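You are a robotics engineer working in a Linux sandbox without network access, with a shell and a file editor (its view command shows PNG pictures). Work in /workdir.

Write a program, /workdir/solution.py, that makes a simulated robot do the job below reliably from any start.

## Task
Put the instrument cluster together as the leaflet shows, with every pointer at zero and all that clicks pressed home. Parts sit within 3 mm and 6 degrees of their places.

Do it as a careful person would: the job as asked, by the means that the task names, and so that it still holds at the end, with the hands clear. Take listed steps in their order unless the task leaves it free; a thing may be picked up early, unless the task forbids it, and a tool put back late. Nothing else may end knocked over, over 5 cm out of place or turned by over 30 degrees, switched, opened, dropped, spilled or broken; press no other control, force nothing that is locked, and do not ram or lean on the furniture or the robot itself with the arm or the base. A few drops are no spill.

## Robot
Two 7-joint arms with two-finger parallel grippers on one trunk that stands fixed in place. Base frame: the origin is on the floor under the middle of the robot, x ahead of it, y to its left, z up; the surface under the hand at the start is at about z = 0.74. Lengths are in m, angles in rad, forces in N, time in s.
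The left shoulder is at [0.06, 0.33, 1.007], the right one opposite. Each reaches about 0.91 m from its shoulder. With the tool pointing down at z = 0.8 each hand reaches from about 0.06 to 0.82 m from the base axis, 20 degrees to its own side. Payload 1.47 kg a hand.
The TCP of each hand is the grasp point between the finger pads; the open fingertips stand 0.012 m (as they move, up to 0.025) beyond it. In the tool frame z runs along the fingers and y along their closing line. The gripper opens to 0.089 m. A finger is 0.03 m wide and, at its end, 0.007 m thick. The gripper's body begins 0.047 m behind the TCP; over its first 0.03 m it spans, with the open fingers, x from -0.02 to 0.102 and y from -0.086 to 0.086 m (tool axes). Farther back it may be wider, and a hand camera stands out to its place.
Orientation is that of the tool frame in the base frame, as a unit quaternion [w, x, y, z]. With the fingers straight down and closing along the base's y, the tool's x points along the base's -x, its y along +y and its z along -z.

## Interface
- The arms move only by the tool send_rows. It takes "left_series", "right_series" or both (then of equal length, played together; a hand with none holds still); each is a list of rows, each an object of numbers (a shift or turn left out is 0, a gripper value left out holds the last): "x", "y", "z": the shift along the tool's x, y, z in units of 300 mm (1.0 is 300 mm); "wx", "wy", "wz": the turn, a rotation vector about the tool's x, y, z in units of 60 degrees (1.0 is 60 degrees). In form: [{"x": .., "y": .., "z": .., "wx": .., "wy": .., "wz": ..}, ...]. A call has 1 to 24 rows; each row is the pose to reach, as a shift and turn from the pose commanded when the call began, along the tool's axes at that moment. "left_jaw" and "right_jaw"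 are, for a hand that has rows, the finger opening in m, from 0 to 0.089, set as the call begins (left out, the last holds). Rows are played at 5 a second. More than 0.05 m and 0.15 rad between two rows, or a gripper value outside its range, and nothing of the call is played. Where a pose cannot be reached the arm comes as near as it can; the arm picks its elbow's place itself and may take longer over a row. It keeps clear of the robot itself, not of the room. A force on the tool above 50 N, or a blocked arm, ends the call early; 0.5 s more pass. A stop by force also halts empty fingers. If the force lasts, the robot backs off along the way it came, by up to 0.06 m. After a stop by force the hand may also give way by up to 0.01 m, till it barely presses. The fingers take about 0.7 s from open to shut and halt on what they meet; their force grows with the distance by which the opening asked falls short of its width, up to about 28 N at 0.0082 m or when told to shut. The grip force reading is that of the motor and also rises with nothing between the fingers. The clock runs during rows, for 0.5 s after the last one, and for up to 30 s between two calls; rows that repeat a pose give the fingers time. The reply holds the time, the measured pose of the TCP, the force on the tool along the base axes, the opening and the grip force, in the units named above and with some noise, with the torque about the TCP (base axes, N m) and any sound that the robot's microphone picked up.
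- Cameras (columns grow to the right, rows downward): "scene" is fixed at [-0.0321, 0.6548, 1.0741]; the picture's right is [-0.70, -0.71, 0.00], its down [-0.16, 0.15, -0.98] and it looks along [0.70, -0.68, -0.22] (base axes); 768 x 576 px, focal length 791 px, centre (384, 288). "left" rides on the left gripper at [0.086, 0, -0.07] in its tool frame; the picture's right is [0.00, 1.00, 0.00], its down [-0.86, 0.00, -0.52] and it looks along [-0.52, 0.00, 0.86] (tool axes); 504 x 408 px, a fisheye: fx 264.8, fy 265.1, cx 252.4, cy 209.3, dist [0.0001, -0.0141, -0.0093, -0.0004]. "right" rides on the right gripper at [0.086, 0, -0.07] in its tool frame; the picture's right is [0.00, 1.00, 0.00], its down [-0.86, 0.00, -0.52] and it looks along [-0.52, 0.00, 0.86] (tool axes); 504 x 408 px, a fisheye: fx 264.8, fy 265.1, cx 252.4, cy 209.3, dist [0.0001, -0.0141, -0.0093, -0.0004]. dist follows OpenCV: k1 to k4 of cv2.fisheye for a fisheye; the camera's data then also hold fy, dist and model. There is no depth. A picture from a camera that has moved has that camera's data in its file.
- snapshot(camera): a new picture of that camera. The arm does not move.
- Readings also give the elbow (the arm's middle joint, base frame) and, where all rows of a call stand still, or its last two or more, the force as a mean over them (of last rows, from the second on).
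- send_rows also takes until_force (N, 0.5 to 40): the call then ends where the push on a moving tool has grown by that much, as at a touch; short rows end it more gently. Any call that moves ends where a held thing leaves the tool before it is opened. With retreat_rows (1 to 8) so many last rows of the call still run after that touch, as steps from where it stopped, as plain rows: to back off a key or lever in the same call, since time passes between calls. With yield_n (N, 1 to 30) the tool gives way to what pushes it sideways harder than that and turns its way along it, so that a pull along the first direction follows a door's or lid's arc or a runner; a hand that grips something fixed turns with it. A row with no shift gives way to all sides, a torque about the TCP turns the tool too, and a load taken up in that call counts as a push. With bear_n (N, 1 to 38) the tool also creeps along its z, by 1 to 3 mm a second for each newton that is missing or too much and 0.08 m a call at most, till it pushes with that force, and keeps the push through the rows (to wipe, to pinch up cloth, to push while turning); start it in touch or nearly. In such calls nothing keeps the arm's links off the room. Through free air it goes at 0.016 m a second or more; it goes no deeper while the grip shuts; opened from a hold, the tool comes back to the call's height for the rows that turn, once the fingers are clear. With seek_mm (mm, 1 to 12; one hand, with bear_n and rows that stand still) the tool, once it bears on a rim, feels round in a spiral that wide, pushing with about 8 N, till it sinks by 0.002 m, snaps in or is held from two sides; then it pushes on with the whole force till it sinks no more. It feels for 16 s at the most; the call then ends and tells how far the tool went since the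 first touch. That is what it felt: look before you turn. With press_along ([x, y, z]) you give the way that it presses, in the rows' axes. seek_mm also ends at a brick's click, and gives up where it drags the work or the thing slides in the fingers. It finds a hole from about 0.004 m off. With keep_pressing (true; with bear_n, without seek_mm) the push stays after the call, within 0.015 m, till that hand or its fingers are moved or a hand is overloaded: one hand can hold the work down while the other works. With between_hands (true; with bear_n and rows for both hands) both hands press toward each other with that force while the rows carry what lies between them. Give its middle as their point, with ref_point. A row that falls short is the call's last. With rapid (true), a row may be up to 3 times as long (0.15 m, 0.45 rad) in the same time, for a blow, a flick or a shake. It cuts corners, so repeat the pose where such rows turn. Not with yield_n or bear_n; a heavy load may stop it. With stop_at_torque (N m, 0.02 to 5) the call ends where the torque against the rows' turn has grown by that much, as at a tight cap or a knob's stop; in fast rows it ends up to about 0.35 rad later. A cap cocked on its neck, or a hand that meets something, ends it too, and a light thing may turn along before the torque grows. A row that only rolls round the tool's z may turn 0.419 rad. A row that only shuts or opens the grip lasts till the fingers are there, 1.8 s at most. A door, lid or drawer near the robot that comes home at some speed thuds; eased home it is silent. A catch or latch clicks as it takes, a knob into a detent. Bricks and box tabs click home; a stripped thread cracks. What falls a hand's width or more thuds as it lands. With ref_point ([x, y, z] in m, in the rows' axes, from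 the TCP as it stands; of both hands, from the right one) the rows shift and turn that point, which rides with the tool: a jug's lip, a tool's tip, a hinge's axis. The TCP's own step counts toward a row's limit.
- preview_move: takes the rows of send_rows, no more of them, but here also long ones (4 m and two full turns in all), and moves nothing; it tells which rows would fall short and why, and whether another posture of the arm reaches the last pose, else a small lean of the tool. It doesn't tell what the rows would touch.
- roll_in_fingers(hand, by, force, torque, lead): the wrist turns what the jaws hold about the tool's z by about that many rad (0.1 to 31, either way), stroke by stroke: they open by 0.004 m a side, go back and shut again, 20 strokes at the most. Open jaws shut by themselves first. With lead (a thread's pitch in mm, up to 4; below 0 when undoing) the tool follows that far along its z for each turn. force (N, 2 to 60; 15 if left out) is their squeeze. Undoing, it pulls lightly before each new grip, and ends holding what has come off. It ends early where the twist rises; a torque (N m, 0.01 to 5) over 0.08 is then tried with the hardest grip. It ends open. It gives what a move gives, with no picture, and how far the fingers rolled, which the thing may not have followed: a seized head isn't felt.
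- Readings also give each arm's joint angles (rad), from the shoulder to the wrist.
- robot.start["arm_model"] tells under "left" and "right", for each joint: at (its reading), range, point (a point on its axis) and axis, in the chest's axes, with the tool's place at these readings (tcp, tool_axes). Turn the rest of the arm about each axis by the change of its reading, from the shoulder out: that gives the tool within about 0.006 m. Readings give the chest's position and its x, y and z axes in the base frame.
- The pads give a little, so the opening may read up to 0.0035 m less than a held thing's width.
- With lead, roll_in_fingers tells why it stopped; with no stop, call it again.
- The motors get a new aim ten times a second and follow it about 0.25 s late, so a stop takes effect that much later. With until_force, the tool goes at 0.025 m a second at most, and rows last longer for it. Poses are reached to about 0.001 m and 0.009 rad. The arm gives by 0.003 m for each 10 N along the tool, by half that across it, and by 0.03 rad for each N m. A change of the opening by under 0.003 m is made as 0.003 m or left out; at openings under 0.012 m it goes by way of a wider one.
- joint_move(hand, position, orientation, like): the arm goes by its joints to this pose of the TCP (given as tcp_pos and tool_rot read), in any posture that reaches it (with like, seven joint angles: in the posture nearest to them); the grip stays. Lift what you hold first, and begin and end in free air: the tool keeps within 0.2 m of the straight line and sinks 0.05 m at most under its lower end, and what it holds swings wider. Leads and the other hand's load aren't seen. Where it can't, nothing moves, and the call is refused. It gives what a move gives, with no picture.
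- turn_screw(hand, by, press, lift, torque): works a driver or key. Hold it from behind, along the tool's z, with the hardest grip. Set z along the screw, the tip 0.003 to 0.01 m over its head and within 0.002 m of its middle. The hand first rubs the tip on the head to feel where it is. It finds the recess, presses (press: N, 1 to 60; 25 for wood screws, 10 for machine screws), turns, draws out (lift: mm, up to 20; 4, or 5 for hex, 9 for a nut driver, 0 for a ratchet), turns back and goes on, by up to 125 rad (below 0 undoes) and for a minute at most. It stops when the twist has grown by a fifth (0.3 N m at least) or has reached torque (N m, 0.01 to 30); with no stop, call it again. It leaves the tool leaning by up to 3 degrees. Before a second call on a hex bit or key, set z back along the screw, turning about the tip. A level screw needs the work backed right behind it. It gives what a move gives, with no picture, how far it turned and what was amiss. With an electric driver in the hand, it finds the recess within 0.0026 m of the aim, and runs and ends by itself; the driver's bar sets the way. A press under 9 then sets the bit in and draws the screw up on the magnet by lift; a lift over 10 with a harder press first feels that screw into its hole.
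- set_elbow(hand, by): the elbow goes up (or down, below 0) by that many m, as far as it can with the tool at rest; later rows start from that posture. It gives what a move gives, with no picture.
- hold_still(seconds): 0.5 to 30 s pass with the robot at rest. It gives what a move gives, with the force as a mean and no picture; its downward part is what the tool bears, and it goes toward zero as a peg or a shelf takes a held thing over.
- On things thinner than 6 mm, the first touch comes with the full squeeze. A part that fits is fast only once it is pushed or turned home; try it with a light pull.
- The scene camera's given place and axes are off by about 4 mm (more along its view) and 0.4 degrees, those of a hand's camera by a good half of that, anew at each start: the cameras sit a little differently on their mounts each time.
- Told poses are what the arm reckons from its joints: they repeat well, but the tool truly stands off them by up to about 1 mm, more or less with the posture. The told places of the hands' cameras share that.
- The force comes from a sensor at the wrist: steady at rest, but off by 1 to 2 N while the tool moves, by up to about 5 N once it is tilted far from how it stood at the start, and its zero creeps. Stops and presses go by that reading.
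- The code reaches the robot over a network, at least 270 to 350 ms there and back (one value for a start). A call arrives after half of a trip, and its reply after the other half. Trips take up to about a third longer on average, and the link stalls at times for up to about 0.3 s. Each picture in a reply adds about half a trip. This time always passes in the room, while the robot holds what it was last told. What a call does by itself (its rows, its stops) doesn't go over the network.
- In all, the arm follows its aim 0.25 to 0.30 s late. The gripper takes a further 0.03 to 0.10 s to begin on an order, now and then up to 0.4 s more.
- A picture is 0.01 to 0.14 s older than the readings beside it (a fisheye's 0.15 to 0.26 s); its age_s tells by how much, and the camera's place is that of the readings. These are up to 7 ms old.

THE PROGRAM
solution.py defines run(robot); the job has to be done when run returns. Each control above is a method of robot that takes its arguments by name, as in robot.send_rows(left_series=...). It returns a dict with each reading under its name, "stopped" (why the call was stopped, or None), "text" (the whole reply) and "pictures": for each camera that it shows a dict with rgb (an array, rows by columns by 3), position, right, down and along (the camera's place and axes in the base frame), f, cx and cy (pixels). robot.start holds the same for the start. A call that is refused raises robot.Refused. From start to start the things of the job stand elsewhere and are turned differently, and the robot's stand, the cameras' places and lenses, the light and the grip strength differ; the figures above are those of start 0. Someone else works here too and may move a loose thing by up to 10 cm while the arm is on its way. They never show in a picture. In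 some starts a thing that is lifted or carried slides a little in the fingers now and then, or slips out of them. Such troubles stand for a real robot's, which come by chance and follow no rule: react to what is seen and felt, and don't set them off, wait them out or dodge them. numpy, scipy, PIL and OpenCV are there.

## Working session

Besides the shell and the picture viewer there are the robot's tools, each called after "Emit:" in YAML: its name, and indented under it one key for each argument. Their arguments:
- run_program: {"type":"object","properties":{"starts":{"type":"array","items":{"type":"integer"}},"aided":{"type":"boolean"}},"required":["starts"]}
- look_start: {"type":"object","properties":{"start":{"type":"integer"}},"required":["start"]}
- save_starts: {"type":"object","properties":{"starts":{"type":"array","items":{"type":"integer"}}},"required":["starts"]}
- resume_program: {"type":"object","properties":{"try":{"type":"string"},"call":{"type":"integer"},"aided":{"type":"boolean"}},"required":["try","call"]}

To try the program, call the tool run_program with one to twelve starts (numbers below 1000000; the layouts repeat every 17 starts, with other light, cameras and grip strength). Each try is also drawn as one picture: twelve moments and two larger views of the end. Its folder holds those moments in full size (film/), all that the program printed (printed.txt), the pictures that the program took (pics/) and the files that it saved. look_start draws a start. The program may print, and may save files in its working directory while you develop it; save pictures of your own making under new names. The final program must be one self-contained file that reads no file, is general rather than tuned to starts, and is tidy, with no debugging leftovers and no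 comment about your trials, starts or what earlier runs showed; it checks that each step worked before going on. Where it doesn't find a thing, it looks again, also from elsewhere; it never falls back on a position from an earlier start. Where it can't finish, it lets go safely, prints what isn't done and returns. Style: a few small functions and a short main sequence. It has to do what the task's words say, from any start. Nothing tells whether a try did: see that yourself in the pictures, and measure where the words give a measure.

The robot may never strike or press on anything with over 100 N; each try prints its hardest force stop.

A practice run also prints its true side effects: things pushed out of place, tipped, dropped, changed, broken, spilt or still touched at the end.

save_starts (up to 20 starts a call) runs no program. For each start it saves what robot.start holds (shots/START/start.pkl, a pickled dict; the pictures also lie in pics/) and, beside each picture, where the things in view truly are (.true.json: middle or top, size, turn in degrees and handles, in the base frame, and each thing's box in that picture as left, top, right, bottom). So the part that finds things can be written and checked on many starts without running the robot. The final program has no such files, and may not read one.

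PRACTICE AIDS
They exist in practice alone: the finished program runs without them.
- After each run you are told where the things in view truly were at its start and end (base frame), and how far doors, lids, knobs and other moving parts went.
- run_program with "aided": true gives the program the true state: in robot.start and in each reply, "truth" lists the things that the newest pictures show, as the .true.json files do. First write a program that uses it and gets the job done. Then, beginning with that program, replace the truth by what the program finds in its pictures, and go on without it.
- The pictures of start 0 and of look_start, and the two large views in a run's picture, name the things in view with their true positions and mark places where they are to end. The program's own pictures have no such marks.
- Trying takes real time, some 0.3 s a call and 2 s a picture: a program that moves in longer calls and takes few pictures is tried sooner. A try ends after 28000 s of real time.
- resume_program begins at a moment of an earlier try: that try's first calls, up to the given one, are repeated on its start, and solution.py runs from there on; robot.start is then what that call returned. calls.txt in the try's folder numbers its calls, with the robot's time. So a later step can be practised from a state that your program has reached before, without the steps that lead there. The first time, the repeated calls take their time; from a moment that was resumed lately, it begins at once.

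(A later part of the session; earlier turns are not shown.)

```bash
cd /workdir; cat src/20_vision.py src/30_hand.py
```

```text
# ---------------------------------------------------------------- pictures

class View:
    """A picture of a hand's camera, with the pose of the tool that took it."""

    def __init__(self, picture, hand):
        self.hand, self.tool, self.width, self.maps = hand, hand.pose, hand.width, {}
        self.rgb = picture['rgb'].astype(np.float32)
        self.focal = np.array([picture['f'], picture['fy']])
        self.centre = np.array([picture['cx'], picture['cy']]) - 0.5
        self.dist = np.array([*picture['dist'][::-1], 1.0])
        self.gripper = gripper_shape(self.width, grow=1.2)
        red, green, blue = np.log(cv2.GaussianBlur(self.rgb, (0, 0), 0.6) + 3).transpose(2, 0, 1)
        self.tint = np.dstack([red - green, blue - green, green])

    @property
    def camera(self):
        return self.tool @ self.hand.mount

    def project(self, points):
        """Pixels of points given in the camera's frame."""
        r = np.linalg.norm(points[..., :2], axis=-1) + 1e-12
        angle = np.arctan2(r, points[..., 2])
        return self.centre + self.focal * points[..., :2] * (angle * np.polyval(self.dist, angle ** 2) / r)[..., None]

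    def shows(self, points, others=()):
        """Which points of the camera's frame are in the picture and hidden by neither the gripper nor other things."""
        pixels, size = self.project(points), np.array(self.rgb.shape[1::-1])
        seen = ((pixels > 3) & (pixels < size - 4)).all(-1) & (unit(points)[..., 2] > 0.53)
        seen &= ~self.gripper.hides(self.hand.mount[:3, 3], apply(self.hand.mount, points), 0.0)
        for other in others:
            into = inv(other.pose) @ self.camera
            rays, centre = unit(points), apply(inv(into), other.shape.middle)
            near = seen & (np.linalg.norm(np.cross(rays, centre), axis=-1) < other.shape.radius)
            seen[near] = ~other.shape.hides(into[:3, 3], apply(into, points[near]))
        return seen

    def closeness(self, point, others=()):
        """How well a point of the base frame is seen: zero if it is not."""
        point = apply(inv(self.camera), [point])
        return (self.shows(point, others) * point[:, 2] / (point ** 2).sum())[0]

    def white(self):
        """The tint of white in this camera, from the blue of the kit boards."""
        tints, blue = self.tint.reshape(-1, 3), np.array(BLUE[:2])
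        for tolerance in (0.25, 0.15, 0.08, 0.05, 0.05):
            near = tints[(np.abs(tints[:, :2] - blue) < tolerance).all(1) & (tints[:, 2] > 3.3)]
            if len(near) < 1500:
                return None
            blue = np.median(near[:, :2], 0)
        return np.median(near, 0) - (*BLUE[:2], -0.48)

    def balanced(self):
        """The tint against white; a channel at the camera's limit is taken to be as bright as the brightest."""
        u, v, light = (self.tint - self.hand.white).transpose(2, 0, 1)
        channels, full = np.array([u + light, light, v + light]), self.rgb.transpose(2, 0, 1) > 247
        red, green, blue = np.where(full, channels.max(0), channels)
        return np.dstack([red - green, blue - green, np.where(full[1], np.maximum(green, 0.1), green)])

    def likeness(self, colour, pixels):
        """How like a colour the picture is at these pixels, from 0 to 1."""
        if colour not in self.maps:
            u, v, light = (self.balanced() - (colour.u, colour.v, 0)).transpose(2, 0, 1)
            off = ((u / colour.stretch) ** 2 + (v + colour.slant * u) ** 2) / colour.tolerance ** 2
            within = np.clip(0.5 + 4 * np.minimum(light - colour.dark, colour.light - light), 0, 1)
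            self.maps[colour] = (within / (1 + off ** 2)).astype(np.float32)
        return sample(self.maps[colour], pixels)

    def seen(self, colour, points):
        """How like a colour these points of the base frame look; zero where they are out of sight."""
        points = apply(inv(self.camera), points)
        return self.shows(points) * self.likeness(colour, self.project(points))

    def find_edges(self, T, edges, reach):
        """For each edge sample the strongest step in colour across it: pixel, normal and weight."""
        points = apply(T, edges[:, :3])
        pixels = self.project(points)
        along = unit(self.project(points + 1e-4 * edges[:, 3:6] @ T[:3, :3].T) - pixels)
        normal = along[:, ::-1] * (1, -1)
        offsets = np.arange(-reach - 1, reach + 1.01, 0.25)
        across = pixels[:, None] + offsets[:, None] * normal[:, None]
        profile = sum(sample(self.rgb, across + k * along[:, None], cv2.INTER_CUBIC) for k in (-1, 0, 1)) / 3
        step, offsets = profile[:, 6:] - profile[:, :-6], offsets[3:-3]
        strength = np.where(edges[:, 6:] == 0, np.linalg.norm(step, axis=2), edges[:, 6:] * step.sum(2) / 1.7)
        before, here, after = strength[:, :-2], strength[:, 1:-1], strength[:, 2:]
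        peaks = np.where((here >= before) & (here > after), here, 0) / (1 + (offsets[1:-1] / reach) ** 2)
        best = np.arange(len(edges)), peaks.argmax(1)
        a, b, c = before[best], here[best], after[best]
        offset = offsets[1:-1][best[1]] + 0.25 * np.clip((a - c) / (2 * (a - 2 * b + c) - 1e-6), -1, 1)
        return pixels + offset[:, None] * normal, normal, np.clip((peaks[best] - 5) / 20, 0, 1)


def sample(image, pixels, how=cv2.INTER_LINEAR):
    return cv2.remap(image, pixels.astype(np.float32), None, how)


# ---------------------------------------------------------------- finding parts

@lru_cache(None)
def template(shape, rest):
    """A resting shape seen from above: its pose over the ground, pixel size, height, and its colours' masks by yaw."""
    T = pose(-apply(shape.rests[rest], shape.middle) * (1, 1, 0)) @ shape.rests[rest]
    pixel = float(np.clip(shape.radius / MM / 14, 1.2, 3.5))
    count = int(shape.radius / MM / pixel) + 5
    steps = (np.arange(3 * (2 * count + 1)) - 3 * count - 1) * pixel / 3
    eye = apply(inv(T), (0, 0, 20.0))
    depth, paint = shape.cast(eye, unit(apply(inv(T), grid(steps, steps)) - eye))
    masks, turned = {}, {}
    for colour in shape.keys:
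        inner = (paint == shape.colours.index(colour)).astype(np.float32)
        if inner.sum() > 60:
            outer = cv2.dilate(inner, cv2.getStructuringElement(cv2.MORPH_ELLIPSE, (21, 21))) - inner
            masks[colour] = 9 * cv2.resize(inner / inner.sum() - outer / outer.sum(), (2 * count + 1,) * 2,
                                           interpolation=cv2.INTER_AREA)
    for yaw in range(0, 360, 3 if shape.big else 15):
        about = cv2.getRotationMatrix2D((count, count), -yaw, 1)
        new = np.array([cv2.warpAffine(mask, about, mask.shape) for mask in masks.values()])
        if all(np.abs(new - old).sum() > 0.13 * np.abs(new).sum() for old in turned.values()):
            turned[yaw] = new
    return T, pixel, 20 - np.median(depth[paint >= 0]), list(masks), turned


def sightings(view, shape, ground, centre, reach, others=()):
    """Score, pose and the point seen, for the places within reach mm that look like a shape resting at this height."""
    for rest in range(len(shape.rests)):
        T, pixel, height, colours, turned = template(shape, rest)
        steps = np.arange(-reach, reach, pixel)
        plane = grid(steps, steps) + (*centre[:2], ground + height)
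        points = apply(inv(view.camera), plane)
        seen, pixels = view.shows(points, others), view.project(points)
        layers = [np.where(seen, view.likeness(colour, pixels), np.float32(0.3)) for colour in colours]
        scores = [np.prod([cv2.filter2D(layer, -1, mask).clip(0) for layer, mask in zip(layers, masks)], 0)
                  for masks in turned.values()]
        best, yaws = np.max(scores, 0) ** (1 / len(colours)), np.array(list(turned))[np.argmax(scores, 0)]
        for _ in range(6):
            row, column = np.unravel_index(best.argmax(), best.shape)
            if best[row, column] > 0.2:
                place = pose((*plane[row, column, :2], ground)) @ turn(z=yaws[row, column]) @ T
                yield float(best[row, column]), place, plane[row, column]
            cv2.circle(best, (int(column), int(row)), int(shape.radius / MM / pixel), -1, -1)


def fit_edges(pairs, place, spread, reaches):
    """Finds the parameters x for which the marks of shapes best match pictures.

    pairs holds (view, shape, other things in the way); place(x) gives each shape's pose in
    its camera, and spread how far each parameter is expected to be from zero.
    Returns x and the share of the edges that were found where they belong.
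    """
    spread = np.asarray(spread, float)
    x, share = np.zeros(len(spread)), 0.0
    for reach in reaches:
        found = []
        for k, ((view, shape, others), T) in enumerate(zip(pairs, place(x))):
            edges = shape.edges(inv(T)[:3, 3])
            if others is not None:
                edges = edges[~shape.hides(inv(T)[:3, 3], edges[:, :3]) & view.shows(apply(T, edges[:, :3]), others)]
            if len(edges) > 8:
                found.append((k, view, edges[:, :3], *view.find_edges(T, edges, reach)))
        if not found:
            return x, 0.0

        def misses(x):
            poses = place(x)
            return np.concatenate([((view.project(apply(poses[k], points)) - pixels) * normal).sum(1)
                                   for k, view, points, pixels, normal, _ in found])
        clear = np.concatenate([f[-1] for f in found])
        miss, change = misses(x), np.zeros(len(x))
        slopes = np.stack([(misses(x + 0.01 * e) - miss) / 0.01 for e in np.eye(len(x))], 1)
        for scale in (0.6, 0.4, 0.25, 0.2, 0.2):
            weight = 4 * clear / (1 + ((miss + slopes @ change) / (scale * reach)) ** 2) ** 2
            change = -np.linalg.solve(slopes.T * weight @ slopes + np.diag(spread ** -2),
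                                      slopes.T * weight @ miss + x / spread ** 2)
        x = x + change
        share = np.mean((clear > 0.15) & (np.abs(miss + slopes @ change) < 0.7))
    return x, share


def nudge(x):
    return shift(*x[:3]) @ turn(*x[3:6])


FIXED = 1e-3
FLAT = (5, 5, 2, FIXED, FIXED, 4)
WIDE = (7, 5, 3.5, 2.5, 1.5, 1.5)


def along_axes(spread, T=np.eye(4)):
    """A spread along and about the axes of one frame, as a matrix of moves in the frame T that stands in it."""
    return spread if np.ndim(spread) == 2 else np.diag(spread) @ np.kron(np.eye(2), T[:3, :3])


def locate(views, shape, guess, spread=FLAT, reaches=WIDE, others=()):
    """A part's pose near a guess, by its edges, and how well it matches; spread is along and about its axes."""
    cameras, moves = [inv(view.camera) @ guess for view in views], along_axes(spread)
    x, share = fit_edges([(view, shape, others) for view in views],
                         lambda x: [C @ nudge(x @ moves) for C in cameras], np.ones(6), reaches)
    return guess @ nudge(x @ moves), share


def resemblance(views, shape, T, others=()):
    """How well the pictures show each colour of a shape where it belongs, from 0 to 1."""
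    steps, found = np.linspace(-1, 1, 80) * shape.radius / MM, [[] for _ in shape.colours]
    for view in views:
        C = inv(view.camera) @ T
        centre = apply(C, shape.middle)
        across = unit(np.cross(centre, (0.4, 1, 0)))
        rays = unit(apply(pose(centre, np.transpose([across, np.cross(unit(centre), across), unit(centre)])),
                          grid(steps, steps)))
        depth, paint = shape.cast(inv(C)[:3, 3], rays @ C[:3, :3])
        points = rays * np.minimum(depth, 1.0)[..., None]
        facing = np.hypot(*np.gradient(np.minimum(depth, 1.0))) < 2 * (steps[1] - steps[0]) * MM
        seen, pixels = view.shows(points, others) & facing, view.project(points)
        for k, colour in enumerate(shape.colours):
            found[k] += view.likeness(colour, pixels)[seen & (paint == k)].tolist()
    return np.mean([(sum(values) + 3) / (len(values) + 10) for values in found])


def match(views, shape, guess, spread, others=()):
    """A part's pose near a guess, and how well its edges and colours match there, from 0 to 1."""
    T, share = locate(views, shape, guess, spread, (10, *WIDE) if shape.big else WIDE, others)
    return T, (share + resemblance(views, shape, T, others)) / 2


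def match_around(views, shape, guess, spread, others=()):
    """The best match, starting from the guess and from either side of it wherever the spread is wide."""
    steps = [side * move for move in along_axes(spread) for side in (-1.3, 1.3)
             if np.linalg.norm(move / (1, 1, 1, 10, 10, 10)) > 1.1]
    return max((match(views, shape, guess @ nudge(step), spread, others) for step in [np.zeros(6), *steps]),
               key=lambda fit: fit[1] - 0.01 * apart(guess, fit[0])[0])


def settle(views, shape, guess, others=(), sure=False):
    """The pose of a resting part near a rough guess, turned the way that matches best, and how well it does.

    Unless the pictures are sure to tell more, a small part is taken to lie level, at the height guessed.
    """
    spread = (6, 6, 2, shape.tips, shape.tips, 4) if shape.big else (3, 3, 2 if sure else 0.3, FIXED, FIXED, 10)
    fits = [match(views, shape, guess @ flip, along_axes(spread, guess @ flip), others) for flip in shape.flips]
    T, quality = max(fits, key=lambda fit: fit[1])
    if sure and not shape.big and shape.tips > 1:
        aslant, better = match_around(views, shape, T, along_axes((1, 1, 1, shape.tips, shape.tips, 5), T), others)
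        if better > quality + 0.08 and apart(T, aslant)[1] > 10:
            return aslant, better
    return T, quality


def settle_pointer(views, shape, guess, others):
    """The pose and match of a pointer near a guess; on its side, it may hold its needle at any height."""
    def hub(T):
        return pose(apply(T, (0, 0, -5 * MM))) @ turn(z=heading(T))
    T, quality = settle(views, shape, hub(guess) @ shift(z=5), others, sure=True)
    if 0.35 < quality < 0.85:
        sides = sorted((hub(T) @ turn(z=yaw) @ turn(y=-rise) @ turn(x=90) @ shift(z=5)
                        for yaw in range(0, 360, 20) for rise in (-10, 15, 40, 65, 85)),
                       key=lambda side: -resemblance(views, shape, side, others))
        lying = max((match(views, shape, side, (3, 3, 3, 4, 10, 15), others) for side in sides[:8]),
                    key=lambda fit: fit[1])
        fits = (T, quality), lying, settle(views, shape, hub(lying[0]) @ shift(z=5), others, sure=True)
        T, quality = max(fits, key=lambda fit: fit[1] + 0.035 * (fit is lying))
    return end_for_end(shape, T) if T[:3, 2] @ guess[:3, 2] < -0.3 else T, quality


def end_for_end(shape, T):
    return T @ turn(x=180) @ shift(z=-2 * shape.middle[2] / MM)


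def wrong_end(view, part):
    """Tells whether a pointer or button is the other way round: its foot has a hole, and a hub a groove near its top."""
    C, radius, middle = inv(view.camera) @ part.pose, part.shape.solids[0].r / MM, part.shape.middle[2] / MM
    eye = unit(inv(C)[:3, 3] - (0, 0, middle * MM))

    def shades(rings):
        return np.median(sample(view.tint[..., 0] + view.tint[..., 2], view.project(apply(C, rings[..., :3]))), 1)
    if part.shape is not BUTTON and abs(part.pose[2, 2]) < 0.5:
        rings = np.array([ring(0, 0, z, radius, n=36) for z in np.linspace(-0.5, -9.5, 28)])
        flank = shades(rings[:, np.argsort(-rings[0, :, :3] @ eye)[:9]])
        top, foot = (flank[:-6] + flank[6:] - 2 * flank[3:-3]).reshape(2, -1).max(1)
        note('groove', part.shape.name, top - foot, part.pose)
        return foot > top + 0.1
    hole, rim = shades(np.array([ring(0, 0, 2 * middle * (eye[2] < 0), r) for r in (0.8, 0.78 * radius)]))
    note('hole', part.shape.name, rim - hole, part.pose)
    return abs(eye[2]) > 0.35 and (rim - hole > 0.5) != (eye[2] < 0)


def calibrate(hand, views, parts):
    """Finds how the camera sits on its hand from its own fingers and from level parts; returns how well all fits."""
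    pairs = [pair for view in views
             for pair in [(view, gripper_shape(view.width), None)] + [(view, part.shape, ()) for part in parts]]

    def poses(x):
        return [level(part.pose) @ shift(*p[:3]) @ turn(z=p[3]) for part, p in zip(parts, x[6:].reshape(-1, 4))]

    def place(x):
        mount = inv(CAMERA @ nudge(x))
        return [mount @ T for view in views for T in (np.eye(4), *(inv(view.tool) @ T for T in poses(x)))]
    x, share = fit_edges(pairs, place, [3, 3, 5, 0.4, 0.4, 0.4] + [6, 6, 6, 3] * len(parts), (14, 10) + WIDE)
    hand.mount = CAMERA @ nudge(x)
    for part, T in zip(parts, poses(x)):
        part.pose = T
    return share


# ---------------------------------------------------------------- arms

CRUISE = 0.875


class Arm:
    """Forward and inverse kinematics from the robot's own arm model."""

    def __init__(self, start, side):
        model = start['arm_model'][side]
        self.chest = pose(start['chest position'], np.array(start['chest axes']).T)
        self.zero, self.limits = np.array(model['at']), np.array(model['range']).T
        self.points, self.axes = np.array(model['point']), unit(np.array(model['axis']))
        self.tool = pose(model['tcp'], Rotation.from_matrix(np.array(model['tool_axes']).T).as_matrix())
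        self.shoulder = apply(self.chest, self.points[0])
        self.sense = 1 if side == 'left' else -1

    def forward(self, q):
        """The tool's pose and its Jacobian."""
        T, points, axes = self.chest, [], []
        for point, axis, angle in zip(self.points, self.axes, q - self.zero):
            points.append(apply(T, point))
            axes.append(T[:3, :3] @ axis)
            joint = spin(axis * angle)
            joint[:3, 3] = point - joint[:3, :3] @ point
            T = T @ joint
        T = T @ self.tool
        return T, np.vstack([np.cross(axes, T[:3, 3] - points).T, np.transpose(axes)])

    def spare(self, T):
        """How much reach is left at this pose, in m."""
        to_shoulder = self.shoulder - apply(T, (0, 0, -0.247))
        along = to_shoulder @ T[:3, 2]
        return 0.648 - np.hypot(along, np.sqrt(max(to_shoulder @ to_shoulder - along ** 2, 0)) - 0.076)

    def posture(self, T):
        """Joint angles for a pose with the elbow up and clear of the joint limits, or None."""
        way = apply(T, (0, 0, -0.247)) - self.shoulder
        azimuth = np.arctan2(way[1], way[0])
        roll = (self.sense * (np.arctan2(-T[1, 0], -T[0, 0]) - azimuth)) % (2 * np.pi) - np.pi
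        low, high = self.limits[0] + 0.25, self.limits[1] - 0.25
        for last in (roll, -roll, 0.0):
            q = np.array([-self.sense * azimuth, 0.4, 0.0, 1.9, 0.0, 0.9, np.clip(last, low[6], high[6])])
            for step in range(40):
                now, jacobian = self.forward(q)
                error = np.r_[T[:3, 3] - now[:3, 3], 0.3 * rotvec(T @ inv(now))]
                jacobian[3:] *= 0.3
                wish = np.where((q < low) | (q > high), 0.1, [0, 0, 1e-2, 0, 0, 0, 0]) * (step < 30)
                goal = np.clip(q * [1, 1, 0, 1, 1, 1, 1], low, high)
                change = np.linalg.solve(jacobian.T @ jacobian + np.diag(wish ** 2 + 2e-4),
                                         jacobian.T @ error + wish ** 2 * (goal - q))
                q = q + change * min(1, 0.4 / (np.abs(change).max() + 1e-9))
            if np.linalg.norm(error) < 1e-3 and (q > low - 0.12).all() and (q < high + 0.12).all() and abs(q[4]) < 1.7:
                return q
        return None

    def strain(self, T):
        """A cost for an awkward elbow or wrist; it is endless where a pose cannot be taken."""
        q = self.posture(T)
        return np.inf if q is None else 4 * abs(q[2]) + 8 * max(0.0, abs(q[6]) - 2.4) + 40 * max(0.0, 0.3 - q[5])


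class Hand:
    """One arm with its gripper and camera; load is the part that it holds, and grip the tool's pose on that part."""

    def __init__(self, robot, side):
        self.robot, self.side, self.arm = robot, side, Arm(robot.start, side)
        self.mount, self.white, self.level, self.snaps = CAMERA, None, None, 0
        self.load, self.grip, self.held, self.origin = None, None, 0.0, None
        self.read(robot.start)
        self.aim = self.pose

    def read(self, reply):
        """Takes over the readings of a reply."""
        w, x, y, z = reply[self.side + '_tool_rot']
        self.pose = pose(reply[self.side + '_tcp_pos'], Rotation.from_quat([x, y, z, w]).as_matrix())
        self.force = np.array(reply[self.side + '_ft_force'])
        self.joints = np.array(reply[self.side + '_joint angles'])
        self.width = reply[self.side + '_grip_width'] / MM
        self.snaps += (reply.get('heard') or '').count('snap')
        if self.load:
            self.load.pose = self.pose @ inv(self.grip)

    def rows(self, path):
        steps = [inv(self.aim) @ T for T in path]
        return [dict(zip(('x', 'y', 'z', 'wx', 'wy', 'wz'),
                         np.r_[step[:3, 3] / 0.3, rotvec(step) / (np.pi / 3)].tolist())) for step in steps]

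    def path(self, goals, step):
        path = [self.aim]
        for goal in goals:
            start, (distance, angle) = path[-1], apart(path[-1], goal)
            count = max(1, int(np.ceil(max(distance / step, angle / 8))))
            path += [blend(start, goal, (k + 1) / count) for k in range(count)]
        return path[1:]

    def arrive(self, reply, goal):
        """Keeps track of the commanded pose and the load after a move; tells whether the goal was reached."""
        self.read(reply)
        self.aim = pose(self.pose[:3, 3], blend(goal, self.pose, 1 if apart(goal, self.pose)[1] > 0.7 else 0.3)[:3, :3])
        if self.load and self.width < self.held - 3:
            name, self.held = self.load.shape.name, self.width
            if self.width < 2:
                self.load = None
            raise Trouble(f'the {name} slipped')
        return not (reply['stopped'] or 'out of reach' in reply['text'])

    def move(self, *goals, jaw=None, step=40.0, rest=1, **options):
        """Goes straight through poses, by step mm a row, and rests at the last for some rows."""
        path = self.path(goals, step) + [goals[-1]] * rest
        if jaw is not None:
            options[self.side + '_jaw'] = float(np.clip(jaw * MM, 0, 0.089))
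        for first in range(0, len(path), 24):
            rows = path[first:first + 24]
            reply = self.robot.send_rows(**{self.side + '_series': self.rows(rows)}, **options)
            if not self.arrive(reply, rows[-1]):
                return False
        return True

    def within_reach(self, T):
        """The pose, moved toward the shoulder or away from it as far as is needed."""
        inward, spare = unit((self.arm.shoulder - T[:3, 3]) * (1, 1, 0)), self.arm.spare(T)
        return pose(inward * 1.1 * (np.clip(spare, 0.012, 0.44) - spare)) @ T

    def raised(self, T, height=CRUISE):
        return self.within_reach(pose((0, 0, max(0.0, height - T[2, 3]))) @ T)

    def swing(self, goal, posture):
        """Goes by the joints into a posture; tells whether the goal was reached."""
        x, y, z, w = Rotation.from_matrix(goal[:3, :3]).as_quat()
        try:
            return self.arrive(self.robot.joint_move(hand=self.side, position=goal[:3, 3].tolist(),
                                                     orientation=[w, x, y, z], like=posture.tolist()), goal)
        except self.robot.Refused:
            note('rows', self.side, 0, self.pose)
            return False

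    def go(self, goal, jaw=None):
        """Goes through free air: up, across and down; a long way by the joints, which keeps the elbow up."""
        posture, (distance, angle) = self.arm.posture(goal), apart(self.aim, goal)
        if posture is None:
            raise Trouble('a pose is out of reach')
        if distance < 100 and angle < 25 and np.abs(posture - self.joints).max() < 0.7:
            through = self.move(self.raised(self.aim, goal[2, 3]), self.raised(goal, self.aim[2, 3]), goal, jaw=jaw)
        else:
            if jaw is not None or self.aim[2, 3] < CRUISE - 2 * MM:
                self.move(self.raised(self.aim), jaw=jaw, rest=0)
            over, roll = self.raised(goal), self.arm.sense * (self.joints[6] - posture[6])
            through = (self.swing(over, posture) or self.move(*sweep(self.aim, over, roll))
                       or self.swing(over, self.joints)) and self.move(goal, step=25)
        if not through:
            raise Trouble('the arm did not get through')

    def lower(self, goal, start, end=0.0, force=2.0):
        """Comes from start mm before a pose to end mm beyond it, or to a touch; returns how far beyond it got.

        A load goes straight down, and empty fingers along themselves. Two stops on the way take up the joints' play.
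        """
        way = np.array([0, 0, -1.0]) if self.load else goal[:3, 2]
        far, near, last = (shift(*way * z) @ goal for z in (-start - 3, -start, end))
        back = pose(way * min(0.0, (far - self.aim)[:3, 3] @ way)) @ self.aim
        if self.move(back, far, step=5, until_force=4) and self.move(near, step=3, until_force=4):
            self.move(last, step=2, until_force=force)
        return (self.pose - goal)[:3, 3] @ way / MM

    def press(self, force):
        """Pushes down, and a little toward the shoulder, since the arm gives way outward."""
        way = 0.4 * unit((self.arm.shoulder - self.aim[:3, 3]) * (1, 1, 0)) - (0, 0, 1)
        start, height = self.aim, self.pose[2, 3]
        self.move(pose(way * (force + 3) * MM) @ start, step=1.7, rest=0, until_force=force)
        self.move(pose((0, 0, self.pose[2, 3] - height)) @ start, step=5)

    def take(self, part, grip, width, tolerance=0.12):
        """Shuts the fingers on a part, which centres it between them, and tells whether they hold it."""
        x, _, z = (inv(part.pose @ grip) @ self.pose)[:3, 3] / MM
        opening = self.width
        self.move(self.aim, jaw=0)
        if abs(self.width - width) > tolerance * width + 1:
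            self.move(self.aim, jaw=opening)
            return False
        self.load, self.grip, self.held, self.origin = part, grip @ shift(x, 0, z), self.width, part.pose
        return True

    def release(self, back, wider=5.0):
        self.load = None
        self.move(self.aim, jaw=self.width + wider)
        self.move(self.within_reach(self.aim @ shift(z=-back)), step=15)

    def look(self):
        reply = self.robot.snapshot(camera=self.side)
        self.snaps += (reply.get('heard') or '').count('snap')
        return View(reply['pictures'][self.side], self)

    def measure_load(self, view, spread):
        """Corrects the grip from a picture; the spread is given along the tool's axes."""
        fit = locate if self.load.shape.big else match_around
        T, _ = fit([view], self.load.shape, view.tool @ inv(self.grip), along_axes(spread, inv(self.grip)))
        note('in hand', self.load.shape.name, _, inv(view.tool) @ T @ self.grip)
        self.load.pose, self.grip = T, inv(T) @ view.tool

    def lookout(self, x, y, z):
        """A pose from which the camera at this point looks down, the gripper being on the robot's side of it."""
        return self.within_reach(hand_at((x, y, z), 180, -20) @ shift(-86, 0, 70))
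```

```bash
cd /workdir; cat src/40_bench.py; sed -n 1,200p src/50_handling.py
```

```text
# ---------------------------------------------------------------- the bench

# A rough plan takes a part only to lay it down elsewhere, tipped by tip degrees so that it falls onto its next face.
# slack is the room left beside a lamp's body (mm).
Plan = namedtuple('Plan', 'hand grip width opening cost rough slack tip', defaults=[False, 0.0, 0.0])
KIT = {CIRCUIT: 1, DIAL: 1, HOOD: 1, LENS: 1, LAMP: 4, LONG: 2, SHORT: 2, BUTTON: 1, DISPLAY: 1}


class Bench:
    """The two hands and what is known of the things before them."""

    def __init__(self, robot):
        self.left, self.right = self.hands = Hand(robot, 'left'), Hand(robot, 'right')
        self.fixed, self.loose, self.views, self.level = [], [], [], 0.748
        self.phantoms, self.snags, self.laid = [], [], []

    def things(self, *but):
        return [part for part in self.fixed + self.loose if part not in but]

    def fitted(self, shape):
        return [part for part in self.fixed if part.shape is shape]

    def fix(self, part):
        self.loose.remove(part)
        self.fixed.append(part)

    def other(self, hand):
        return self.right if hand is self.left else self.left

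    def use(self, hand):
        """Parks the other hand at its side."""
        other = self.other(hand)
        if other.arm.sense * other.aim[1, 3] < 0.44 or other.aim[2, 3] < CRUISE - MM:
            other.go(other.lookout(0.45, 0.5 * other.arm.sense, 1.04))
        return hand

    def clear(self, T):
        """The tool pose, pushed back from the leaflet as far as is needed."""
        for leaflet in self.fitted(LEAFLET):
            x, y, _ = apply(inv(leaflet.pose) @ T, gripper_shape(60).hull).T
            T = pose(-leaflet.pose[:3, 1] * (y[np.abs(x) < 0.25] + 0.015).max(initial=0)) @ T
        return T

    def drop(self, points, things):
        """The points moved up or down to the surface of the table or of the things on it."""
        centre = points.reshape(-1, 3).mean(0)
        reach, eye = np.linalg.norm((points - centre)[..., :2], axis=-1).max(), np.array([*centre[:2], 50.0])
        heights, rays = np.full(points.shape[:-1], self.level - 8 * MM), unit(points - eye)
        for part in things:
            if np.linalg.norm((part.middle - centre)[:2]) < reach + part.shape.radius:
                depth = part.shape.cast(apply(inv(part.pose), eye), rays @ part.pose[:3, :3])[0]
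                heights = np.maximum(heights, eye[2] + depth * rays[..., 2])
        return np.concatenate([points[..., :2], heights[..., None]], -1)

    def candidates(self, view, shape, others, area):
        """Score and rough pose of what looks like a shape, on the kit board and table or in an area (centre, mm)."""
        eye = view.camera[:3, 3]
        centre, reach = area or ([*(eye + 0.2 * view.camera[:3, 2])[:2], self.level], 400 if shape.big else 240)
        looks = ON_PLATE.get(shape, shape) if area else shape
        for score, T, point in sightings(view, looks, centre[2], centre, reach, others):
            if not (area or shape.big):
                under = (T[:3, 3] if tilt(T) < 30 else point) + grid(*[np.array([-2.0, 0, 2])] * 2)
                rise = np.median(self.drop(under, self.fitted(BOARD))[..., 2]) - self.level
                T = pose((point - eye) / (point - eye)[2] * rise) @ T
            if T[0, 3] > 0.24:
                yield score * min(1.0, 0.8 + 0.05 * view.closeness(point)), Part(shape, T)

    def search(self, views, shape, but=None, area=None):
        """The parts of this shape that the pictures show and that are not known yet, best first."""
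        others, tried, found, parts = self.things(but), [], [], []
        known = [part for part in others if not (part.shape.big or shape.big)]
        for score, rough in sorted((item for view in views for item in self.candidates(view, shape, others, area)),
                                   key=lambda item: -item[0]):
            if len(tried) < 16 and not any(rough.same(part) for part in tried):
                tried.append(rough)
                nearest = sorted(views, key=lambda view: -view.closeness(rough.middle, others))[:3]
                T, quality = settle(nearest, shape, rough.pose, others)
                doubt = sum(part.shape is shape and rough.overlaps(part, 0.5) for part in self.phantoms)
                doubt += 2 * (shape is LAMP and rough.inverted) + (shape in HOLLOW and not rough.upright)
                found.append((np.sqrt(score * quality) - 0.05 * doubt, Part(shape, T)))
        for merit, part in sorted(found, key=lambda item: -item[0]):
            if merit > 0.44 and not any(part.overlaps(other, 0.8) for other in parts + known):
                note('found', shape.name, merit, part.pose)
                parts.append(part)
        return parts

    def survey(self, thorough):
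        """Looks over the bench and lists the loose parts anew; if thorough, from more places and on the plates too."""
        x, y, _ = self.fitted(HOUSING)[0].middle
        round_trip = (-0.03, 0.36), (0.1, 0.36), (0.23, 0.36), (0.2, 0.11), (-0.03, 0.11)
        places = {self.right: [(0.45, -0.4), (0.68, -0.4)], self.left: [(x + i, y + j) for i, j in round_trip]}
        if thorough:
            places[self.right] += [(x + 0.2, y - 0.12), (x + 0.03, y - 0.05), (x - 0.08, y - 0.12)]
            places[self.left] += [(x + 0.04, y + 0.02), (x - 0.1, y + 0.25), (x + 0.05, y + 0.5)]
        self.views, self.loose, self.laid = [], self.laid, []
        for hand, points in places.items():
            self.use(hand)
            for point in points:
                hand.go(hand.lookout(*point, 0.99 if hand is self.left else 1.04), jaw=89)
                self.views.append(hand.look())
        self.take_stock(thorough)

    def take_stock(self, thorough):
        if not self.fitted(LEAFLET):
            self.find_leaflet()
        for shape, count in KIT.items():
            plates = [(part.pose[:3, 3], 150) for part in self.things() if part.shape in (CIRCUIT, DIAL, LENS)]
            for area in [None] + plates * thorough:
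                missing = count - sum(part.shape is shape for part in self.things())
                self.loose += self.search(self.views, shape, area=area)[:missing] if missing else []

    def find_leaflet(self):
        """Finds the foot of the leaflet, and along it the stretch where there is paper."""
        housing, steps = self.fitted(HOUSING)[0].pose, np.arange(-450, 450, 5.0)
        feet = [(score, T) for view in self.views
                for score, T, _ in sightings(view, FOOT, self.level, apply(housing, (0, 0.3, 0)), 400)
                if (inv(housing) @ T)[1, 3] > 0.22 and abs(heading(inv(housing) @ T)) < 45]
        if feet:
            T = max(feet, key=lambda foot: foot[0])[1] @ turn(x=-35)
            margin = apply(T @ shift(z=14), grid(steps, np.zeros(1)))
            paper = sum(view.seen(WHITE, margin) - view.seen(MINT, margin) for view in self.views)[0]
            self.fixed.append(Part(LEAFLET, T @ shift(steps[np.convolve(paper, np.ones(85), 'same').argmax()])))
            note('found', 'leaflet', 0, self.fixed[-1].pose)

    def look_around(self, hand, tool):
        """Two pictures of the place where a tool pose works."""
        views = []
        for side in (-40, 40):
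            self.use(hand).go(hand.raised(self.clear(shift(z=72) @ tool @ shift(-70, side)), 0.85), jaw=60)
            views.append(hand.look())
        return views

    def overlook(self, hand, T):
        """Two pictures of a big part from above."""
        return self.look_around(hand, T @ hand_at((0, 0, 0.03), 270 - 180 * (T[0, 1] < 0)))

    def inspect(self, views, part):
        """Measures a loose part anew, and finds it again if it has been moved or lies otherwise."""
        shape, others = part.shape, self.things(part)
        measure = settle_pointer if shape in (LONG, SHORT) else partial(settle, sure=True)
        T, quality = measure(views, shape, part.pose, others)
        note('inspect', shape.name, quality, T)
        lost = quality < (0.42 if shape is LENS else 0.52)
        for found in self.search(views, shape, part)[:1] if lost or shape in HOLLOW and quality < 0.68 else []:
            fit = measure(views, shape, found.pose, others)
            note('again', shape.name, fit[1], fit[0])
            if fit[1] > (0.3 if lost else quality):
                (T, quality), lost = fit, False
        if lost:
            self.phantoms.append(part)
            raise Trouble(f'the {shape.name} is no longer there')
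        part.pose = T
        if not shape.big and (shape is not DISPLAY or np.abs(T[2, :3]).max() > 0.99):
            self.ground(views, part, quality)

    def ground(self, views, part, quality):
        """Sets a small part on what bears it, unless it is clearly seen to lie higher."""
        T, others = part.pose, self.things(part)
        below = self.drop(T[:3, 3] + grid(*[np.arange(-4, 5, 2.0)] * 2), others)[..., 2] - self.level
        heights = [rest[2, 3] for rest in part.shape.rests if abs(rest[2, 2] - T[2, 2]) < 0.5] or [0.0]
        gap = min(np.add.outer(below, heights).ravel() + views[0].hand.level - T[2, 3], key=abs)
        grounded, better = settle(views, part.shape, pose((0, 0, gap)) @ T, others)
        if gap > -4 * MM or better > quality:
            part.pose = grounded

    def obstacles(self, part):
        """Points on top of what stands up around a part."""
        steps = np.arange(-180, 180, 2) if part.shape.big else np.r_[-190:-30:2, -30:30:0.5, 30:190:2]
        points = self.drop(part.middle + grid(steps, steps), self.things(part))
        return points[points[..., 2] > part.bottom + 3 * MM]

    def best(self, part, plans, place=None, margin=1.0):
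        """The plan that is in reach at the part and at its place, keeps the gripper clear and costs least, or None."""
        points, chosen, least = self.obstacles(part), None, np.inf
        for plan in sorted(plans, key=lambda plan: plan.cost):
            goals = [T @ plan.grip for T in (part.pose, None if plan.rough else place) if T is not None]
            if plan.cost + 1.25 < least and all(plan.hand.arm.spare(shift(z=z) @ goal) > 0.008
                                                for goal in goals for z in (0, 25)):
                gap = gripper_shape(plan.opening).gap(apply(inv(goals[0]), points))
                cost = plan.cost + 10 / np.clip(gap, 0.1, 8)
                cost += 100 * sum(np.less(apart(goals[0], snag), (6, 12)).all() for snag in self.snags)
                for goal in goals:
                    if gap > margin and cost < least:
                        cost += plan.hand.arm.strain(goal)
                if gap > margin and cost < least:
                    chosen, least = plan._replace(cost=cost), cost
        note('plan', chosen and chosen.hand.side, least, part.pose @ chosen.grip if chosen else part.pose)
        return chosen

    def room(self, part, size=(65, 65)):
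        """The middles of bare, flat patches of this size (mm along x and y), those just left of the housing first."""
        wish = self.fitted(HOUSING)[0].middle + (-0.03, 0.17, 0)
        steps, patch = np.arange(-500, 500, 5.0), np.ones((size[1] // 5, size[0] // 5))
        points = self.drop(self.fitted(BOARD)[0].middle + grid(steps, steps), self.things(part))
        bare = np.max([view.seen(BLUE, points) + view.seen(MINT, points) for view in self.views], 0) > 0.3
        points = points[sum(cv2.erode((bare & (np.abs(points[..., 2] - height) < MM)).astype(np.uint8), patch)
                            for height in (self.level, self.level - 8 * MM)) > 0]
        return points[np.argsort(np.linalg.norm(points - wish, axis=1))][:700:7]


# ---------------------------------------------------------------- handling parts

ROUGH = 50
SLIDE = (3, 1, 2, 1, 3, 1)


def grips(hands, width, frame, depth, yaws, leans=(0,), offsets=(0,), cost=0.0, play=7.0):
    """Plans for pinching a part at the origin of a level frame on it; a leaning finger holds it near its low corner."""
    return [Plan(hand, frame @ pinch(width, depth, yaw, offset, lean), width, width + play,
                 cost + 2 * rank + 0.3 * abs(lean) + 0.1 * abs(offset), cost >= ROUGH)
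            for rank, hand in enumerate(hands) for yaw in yaws for lean in leans
            for offset in (offsets if lean == 0 else [np.sign(lean) * 10])]


def pick(bench, part, plans_for, place=None):
    """Looks at a part from near by, takes it by the best of the plans and lifts it; returns the hand and the plan."""
    plan, unseen = bench.best(part, plans_for(bench, part), place), np.eye(4)
    for attempt in range(9):
        hand = plan.hand if plan else bench.left if part.middle[1] > 0 else bench.right
        above = part.pose @ plan.grip if plan else hand_at(part.middle + (0, 0, 0.025), 180)
        bench.inspect(bench.overlook(hand, part.pose) if part.shape is HOOD else bench.look_around(hand, above), part)
        plan = bench.best(part, plans_for(bench, part), place)
        awkward = 0 if part.shape.big or attempt > 3 else plan.cost - ROUGH if plan else np.inf
        if awkward > 15 and shift_dial(bench, part) or awkward > 28 and shove(bench, part):
            plan = bench.best(part, plans_for(bench, part), place)
            continue
        if plan is None:
            raise Trouble(f'the {part.shape.name} cannot be reached')
        if plan.hand is not hand:
            continue
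        hand.go(hand.within_reach(part.pose @ plan.grip @ shift(z=-28)), jaw=plan.opening)
        view = hand.look()
        if not still_there(bench, view, part) and apart(part.pose, unseen)[0] > 3:
            unseen = part.pose
        elif part.shape in HOLLOW and wrong_end(view, part):
            part.pose = end_for_end(part.shape, part.pose)
            plan = bench.best(part, plans_for(bench, part), place)
        elif grasp(bench, part, plan):
            return hand, plan
    raise Trouble(f'the {part.shape.name} could not be taken')


def grasp(bench, part, plan):
    """Lowers the fingers over a part, shuts them and lifts it; tells whether that worked."""
    hand, goal = plan.hand, part.pose @ plan.grip
    if hand.lower(goal, 14, force=4) > -2:
        if plan.slack:
            nestle(hand, part, plan)
        if hand.take(part, plan.grip, plan.width, 0.4 if plan.rough else 0.12):
            hand.move(hand.within_reach(shift(z=20) @ hand.aim), step=8, rest=0)
            return True
    note('snag', part.shape.name, hand.width, inv(goal) @ hand.pose)
    bench.snags.append(goal)
    hand.move(hand.within_reach(hand.aim @ shift(z=-40)), step=15)
    return False


def ways_out(bench, part):
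    """Level frames under a small part, each with a distance along its x at which the ground is more open."""
    foot, steps = pose((*part.middle[:2], part.bottom)), np.arange(-60, 60, 1.5)
    ground = apply(inv(foot), bench.drop(apply(foot, grid(steps, steps)), bench.things(part))) / MM
    uneven, ways = ground[np.abs(ground[..., 2]) > 3, :2], []
    for direction, distance in product(range(0, 360, 15), (10, 17, 24)):
        path = np.linspace(0, distance, 4)[:, None, None] * turn(z=direction)[:2, 0]
        room = np.linalg.norm(uneven - path, axis=2).min(1, initial=30)
        if room[1:].min() >= room[0] and (room[-1] > room[0] + 4 or part.inverted):
            ways.append((room[-1] - 0.2 * distance, foot @ turn(z=direction), distance))
    return [way[1:] for way in sorted(ways, key=lambda way: -way[0])]


def shove(bench, part):
    """Pushes a part that is hemmed in into the open, or one that stands on its head over; tells whether it did."""
    for way, distance in ways_out(bench, part):
        into, rear = inv(part.pose) @ way, apply(inv(way) @ part.pose, part.shape.hull)[:, 0].min() / MM - 3
        plans = [Plan(hand, into @ shift(rear - half, 0, height) @ tips_on((0, 0, 0), yaw), 0, 0, height / 3 - half / 3)
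                 for hand in bench.hands for height in ([9] if part.inverted else [2, 7, 9])
                 for yaw, half in ((0, 15.5), (180, 15.5), (90, 7), (270, 7))]
        push = way @ shift(distance + 5) @ inv(way)
        plan = bench.best(part, plans, push @ part.pose)
        if plan and gripper_shape(0).gap(apply(inv(push @ part.pose @ plan.grip), bench.obstacles(part))) > 1.5:
            hand, start = bench.use(plan.hand), part.pose @ plan.grip
            touch(hand, start, beyond=2)
            start = pose((0, 0, (hand.pose - start)[2, 3] + 0.8 * MM)) @ start
            hand.move(start, push @ start, step=2, until_force=5)
            hand.move(shift(z=30) @ hand.aim, step=10)
            part.pose = way @ shift(distance) @ inv(way) @ part.pose
            note('shove', part.shape.name, distance, start)
            return True
    return False


def nestle(hand, part, plan):
    """Pushes the edges of the nearly shut fingers against a lamp's body, so that they hold all of its plug."""
    hand.move(hand.aim, jaw=plan.width + 2)
    hand.move(hand.aim @ shift(plan.slack + 1.2), step=1, until_force=2)
    pushed = (inv(part.pose @ plan.grip) @ hand.pose)[0, 3] / MM - plan.slack
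    part.pose = part.pose @ plan.grip @ shift(pushed) @ inv(plan.grip)


def still_there(bench, view, part):
    """Checks a part's pose in a last picture and corrects it a little."""
    spread = along_axes((1, 1, 0.2, FIXED, FIXED, 2), part.pose)
    T, quality = match([view], part.shape, part.pose, spread, bench.things(part))
    note('still', part.shape.name, quality, inv(part.pose) @ T)
    if quality > 0.42 and apart(T, part.pose)[0] < 3:
        part.pose = T
        return True
    return False


def lay(hand, place):
    """Lays the load down at a pose, by touch."""
    hand.go(hand.within_reach(shift(z=40) @ place @ hand.grip))
    hand.load.pose, hand.load = place, None
    hand.move(shift(z=20) @ place @ hand.grip, shift(z=-10) @ place @ hand.grip, step=3, until_force=2)
    hand.release(0, 8)
    hand.move(hand.within_reach(shift(z=50) @ hand.aim), step=15)


def set_down(bench, hand, plans_for=None, tip=0.0):
    """Lays a small load on a free spot, where the first of some plans will work, and a big one where it came from.

    With tip, the hand leans by so many degrees, and the load falls the rest of a quarter turn.
    """
    part, origin = hand.load, hand.origin
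    pointing = origin[:3, 2]
    if part.shape is DISPLAY and abs(pointing[2]) > 0.7:
        tip = 55
    if tip:
        axis = hand.grip[:3, 1]
        origin = origin @ turn(*90 * axis)
        hand.grip = pose(part.shape.middle) @ turn(*(tip - 90) * axis) @ pose(-part.shape.middle) @ hand.grip
        pointing = (origin @ hand.grip)[:3, 2]
    for spot in [] if part.shape.big else bench.room(part):
        for direction in (0, -45, 45, -90, 90):
            T = turn(z=direction - np.degrees(np.arctan2(pointing[1], pointing[0]))) @ origin
            T = part.pose = pose(spot - [*apply(T, part.shape.middle)[:2], apply(T, part.shape.hull)[:, 2].min()]) @ T
            laying = bench.best(part, [Plan(hand, hand.grip, 0, hand.width + 8, 0)], margin=3)
            if laying and laying.cost < 5:
                if plans_for is None or bench.best(part, plans_for(bench, part)[:1], margin=4.5):
                    return lay(hand, T)
    lay(hand, origin)


def lying_frame(part):
    """A level frame on a part that lies on its side, with the part's top toward -y."""
    return turn(z=180 * (part.pose[2, 1] < 0)) @ turn(x=-90)


def lamp_grips(bench, part):
    """A lying lamp is taken by its plug, ready for the other hand; where that fails, anyhow, to lay it elsewhere."""
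    if part.upright:
        return [plan for play in (7, 3.5) for plan in
                lamp_top_grips(bench.hands, range(0, 360, 15), (0, -10, -20), 14 - 2 * play, play)]
    if part.inverted:
        return []
    flat, plans = lying_frame(part), []
    if np.ptp(bench.drop(apply(part.pose, [(0, 0, z * MM) for z in (4, 13)]), bench.things(part))[:, 2]) < 3 * MM:
        plans = [plan._replace(slack=2.1) for plan in grips([bench.left], 6.5, flat, 4.0, [90], offsets=[17.3], play=9)]
    corners = np.array([(s * r, y) for r, y in ((3.25, 9), (5.7, 4.5), (5.7, -4.5), (2.5, -9.3)) for s in (-1, 1)])
    square = heading(bench.fitted(HOUSING)[0].pose) - heading(part.pose @ flat)
    for yaw, play in product([0, 90, 180, 270, *(square + np.arange(0, 360, 10))], (7, 4)):
        x, y = (corners @ turn(z=yaw)[:2, :2]).T
        first, last = y < y.min() + 0.3, y > y.max() - 0.3
        askew = abs(x[first].mean() - x[last].mean())
        centre = turn(z=yaw) @ shift((x[first].mean() + x[last].mean()) / 2, (y.min() + y.max()) / 2)
        margin, cost = 12 - askew / 2 - 2 * (askew < 0.1), ROUGH + np.ptp(y) / 2 + 25 * askew / np.ptp(y) + 7 - play
        plans += grips(bench.hands, np.ptp(y), shift(z=4.5) @ flat @ centre, 4.3, [0], (0, -15, 15, -25, 25, -35, 35),
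                       (0, -margin, margin), cost, play)
    return plans


def lamp_top_grips(hands, yaws, leans=(0,), cost=0.0, play=7.0):
    """The lamp is held off the fingers' middle, so that they stay clear of the housing's wall."""
    return grips(hands, 11.5, shift(z=6), 4, yaws, leans, [8], cost, play)


def display_grips(bench, part):
    """A lying display is taken by the lower part of its ends, ready for the other hand."""
    if part.upright:
        return display_top_grips(bench.hands)
    if part.inverted:
        return grips(bench.hands, 34, shift(z=6) @ turn(x=180), 4.5, (90, 270), offsets=[-10], cost=ROUGH)
    flat, leans = lying_frame(part), (0, -15, 15, -25, 25)
    return (grips([bench.left], 34, flat, 5.5, [90], offsets=[9.5])
            + grips(bench.hands, 34, shift(z=7.5) @ flat, 2, (90, 270), leans, (0, -10, 10), ROUGH)
            + grips(bench.hands, 19.5, shift(z=5.25) @ flat, 3, (0, 180), leans, (0, -12, 12), ROUGH + 4))


def display_top_grips(hands):
    """The fingers stand a little to the rear, clear of the housing's wall."""
    return grips(hands, 34, shift(0, 5, 12), 4.5, (90, 270))


def righting_grips(bench, part):
    """Plans to tip a fallen pointer or button: from its head onto its side, and from there onto its foot.

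    It is held at the fingers' edge, beside the needle; where that fails, anyhow, to lay it elsewhere.
```

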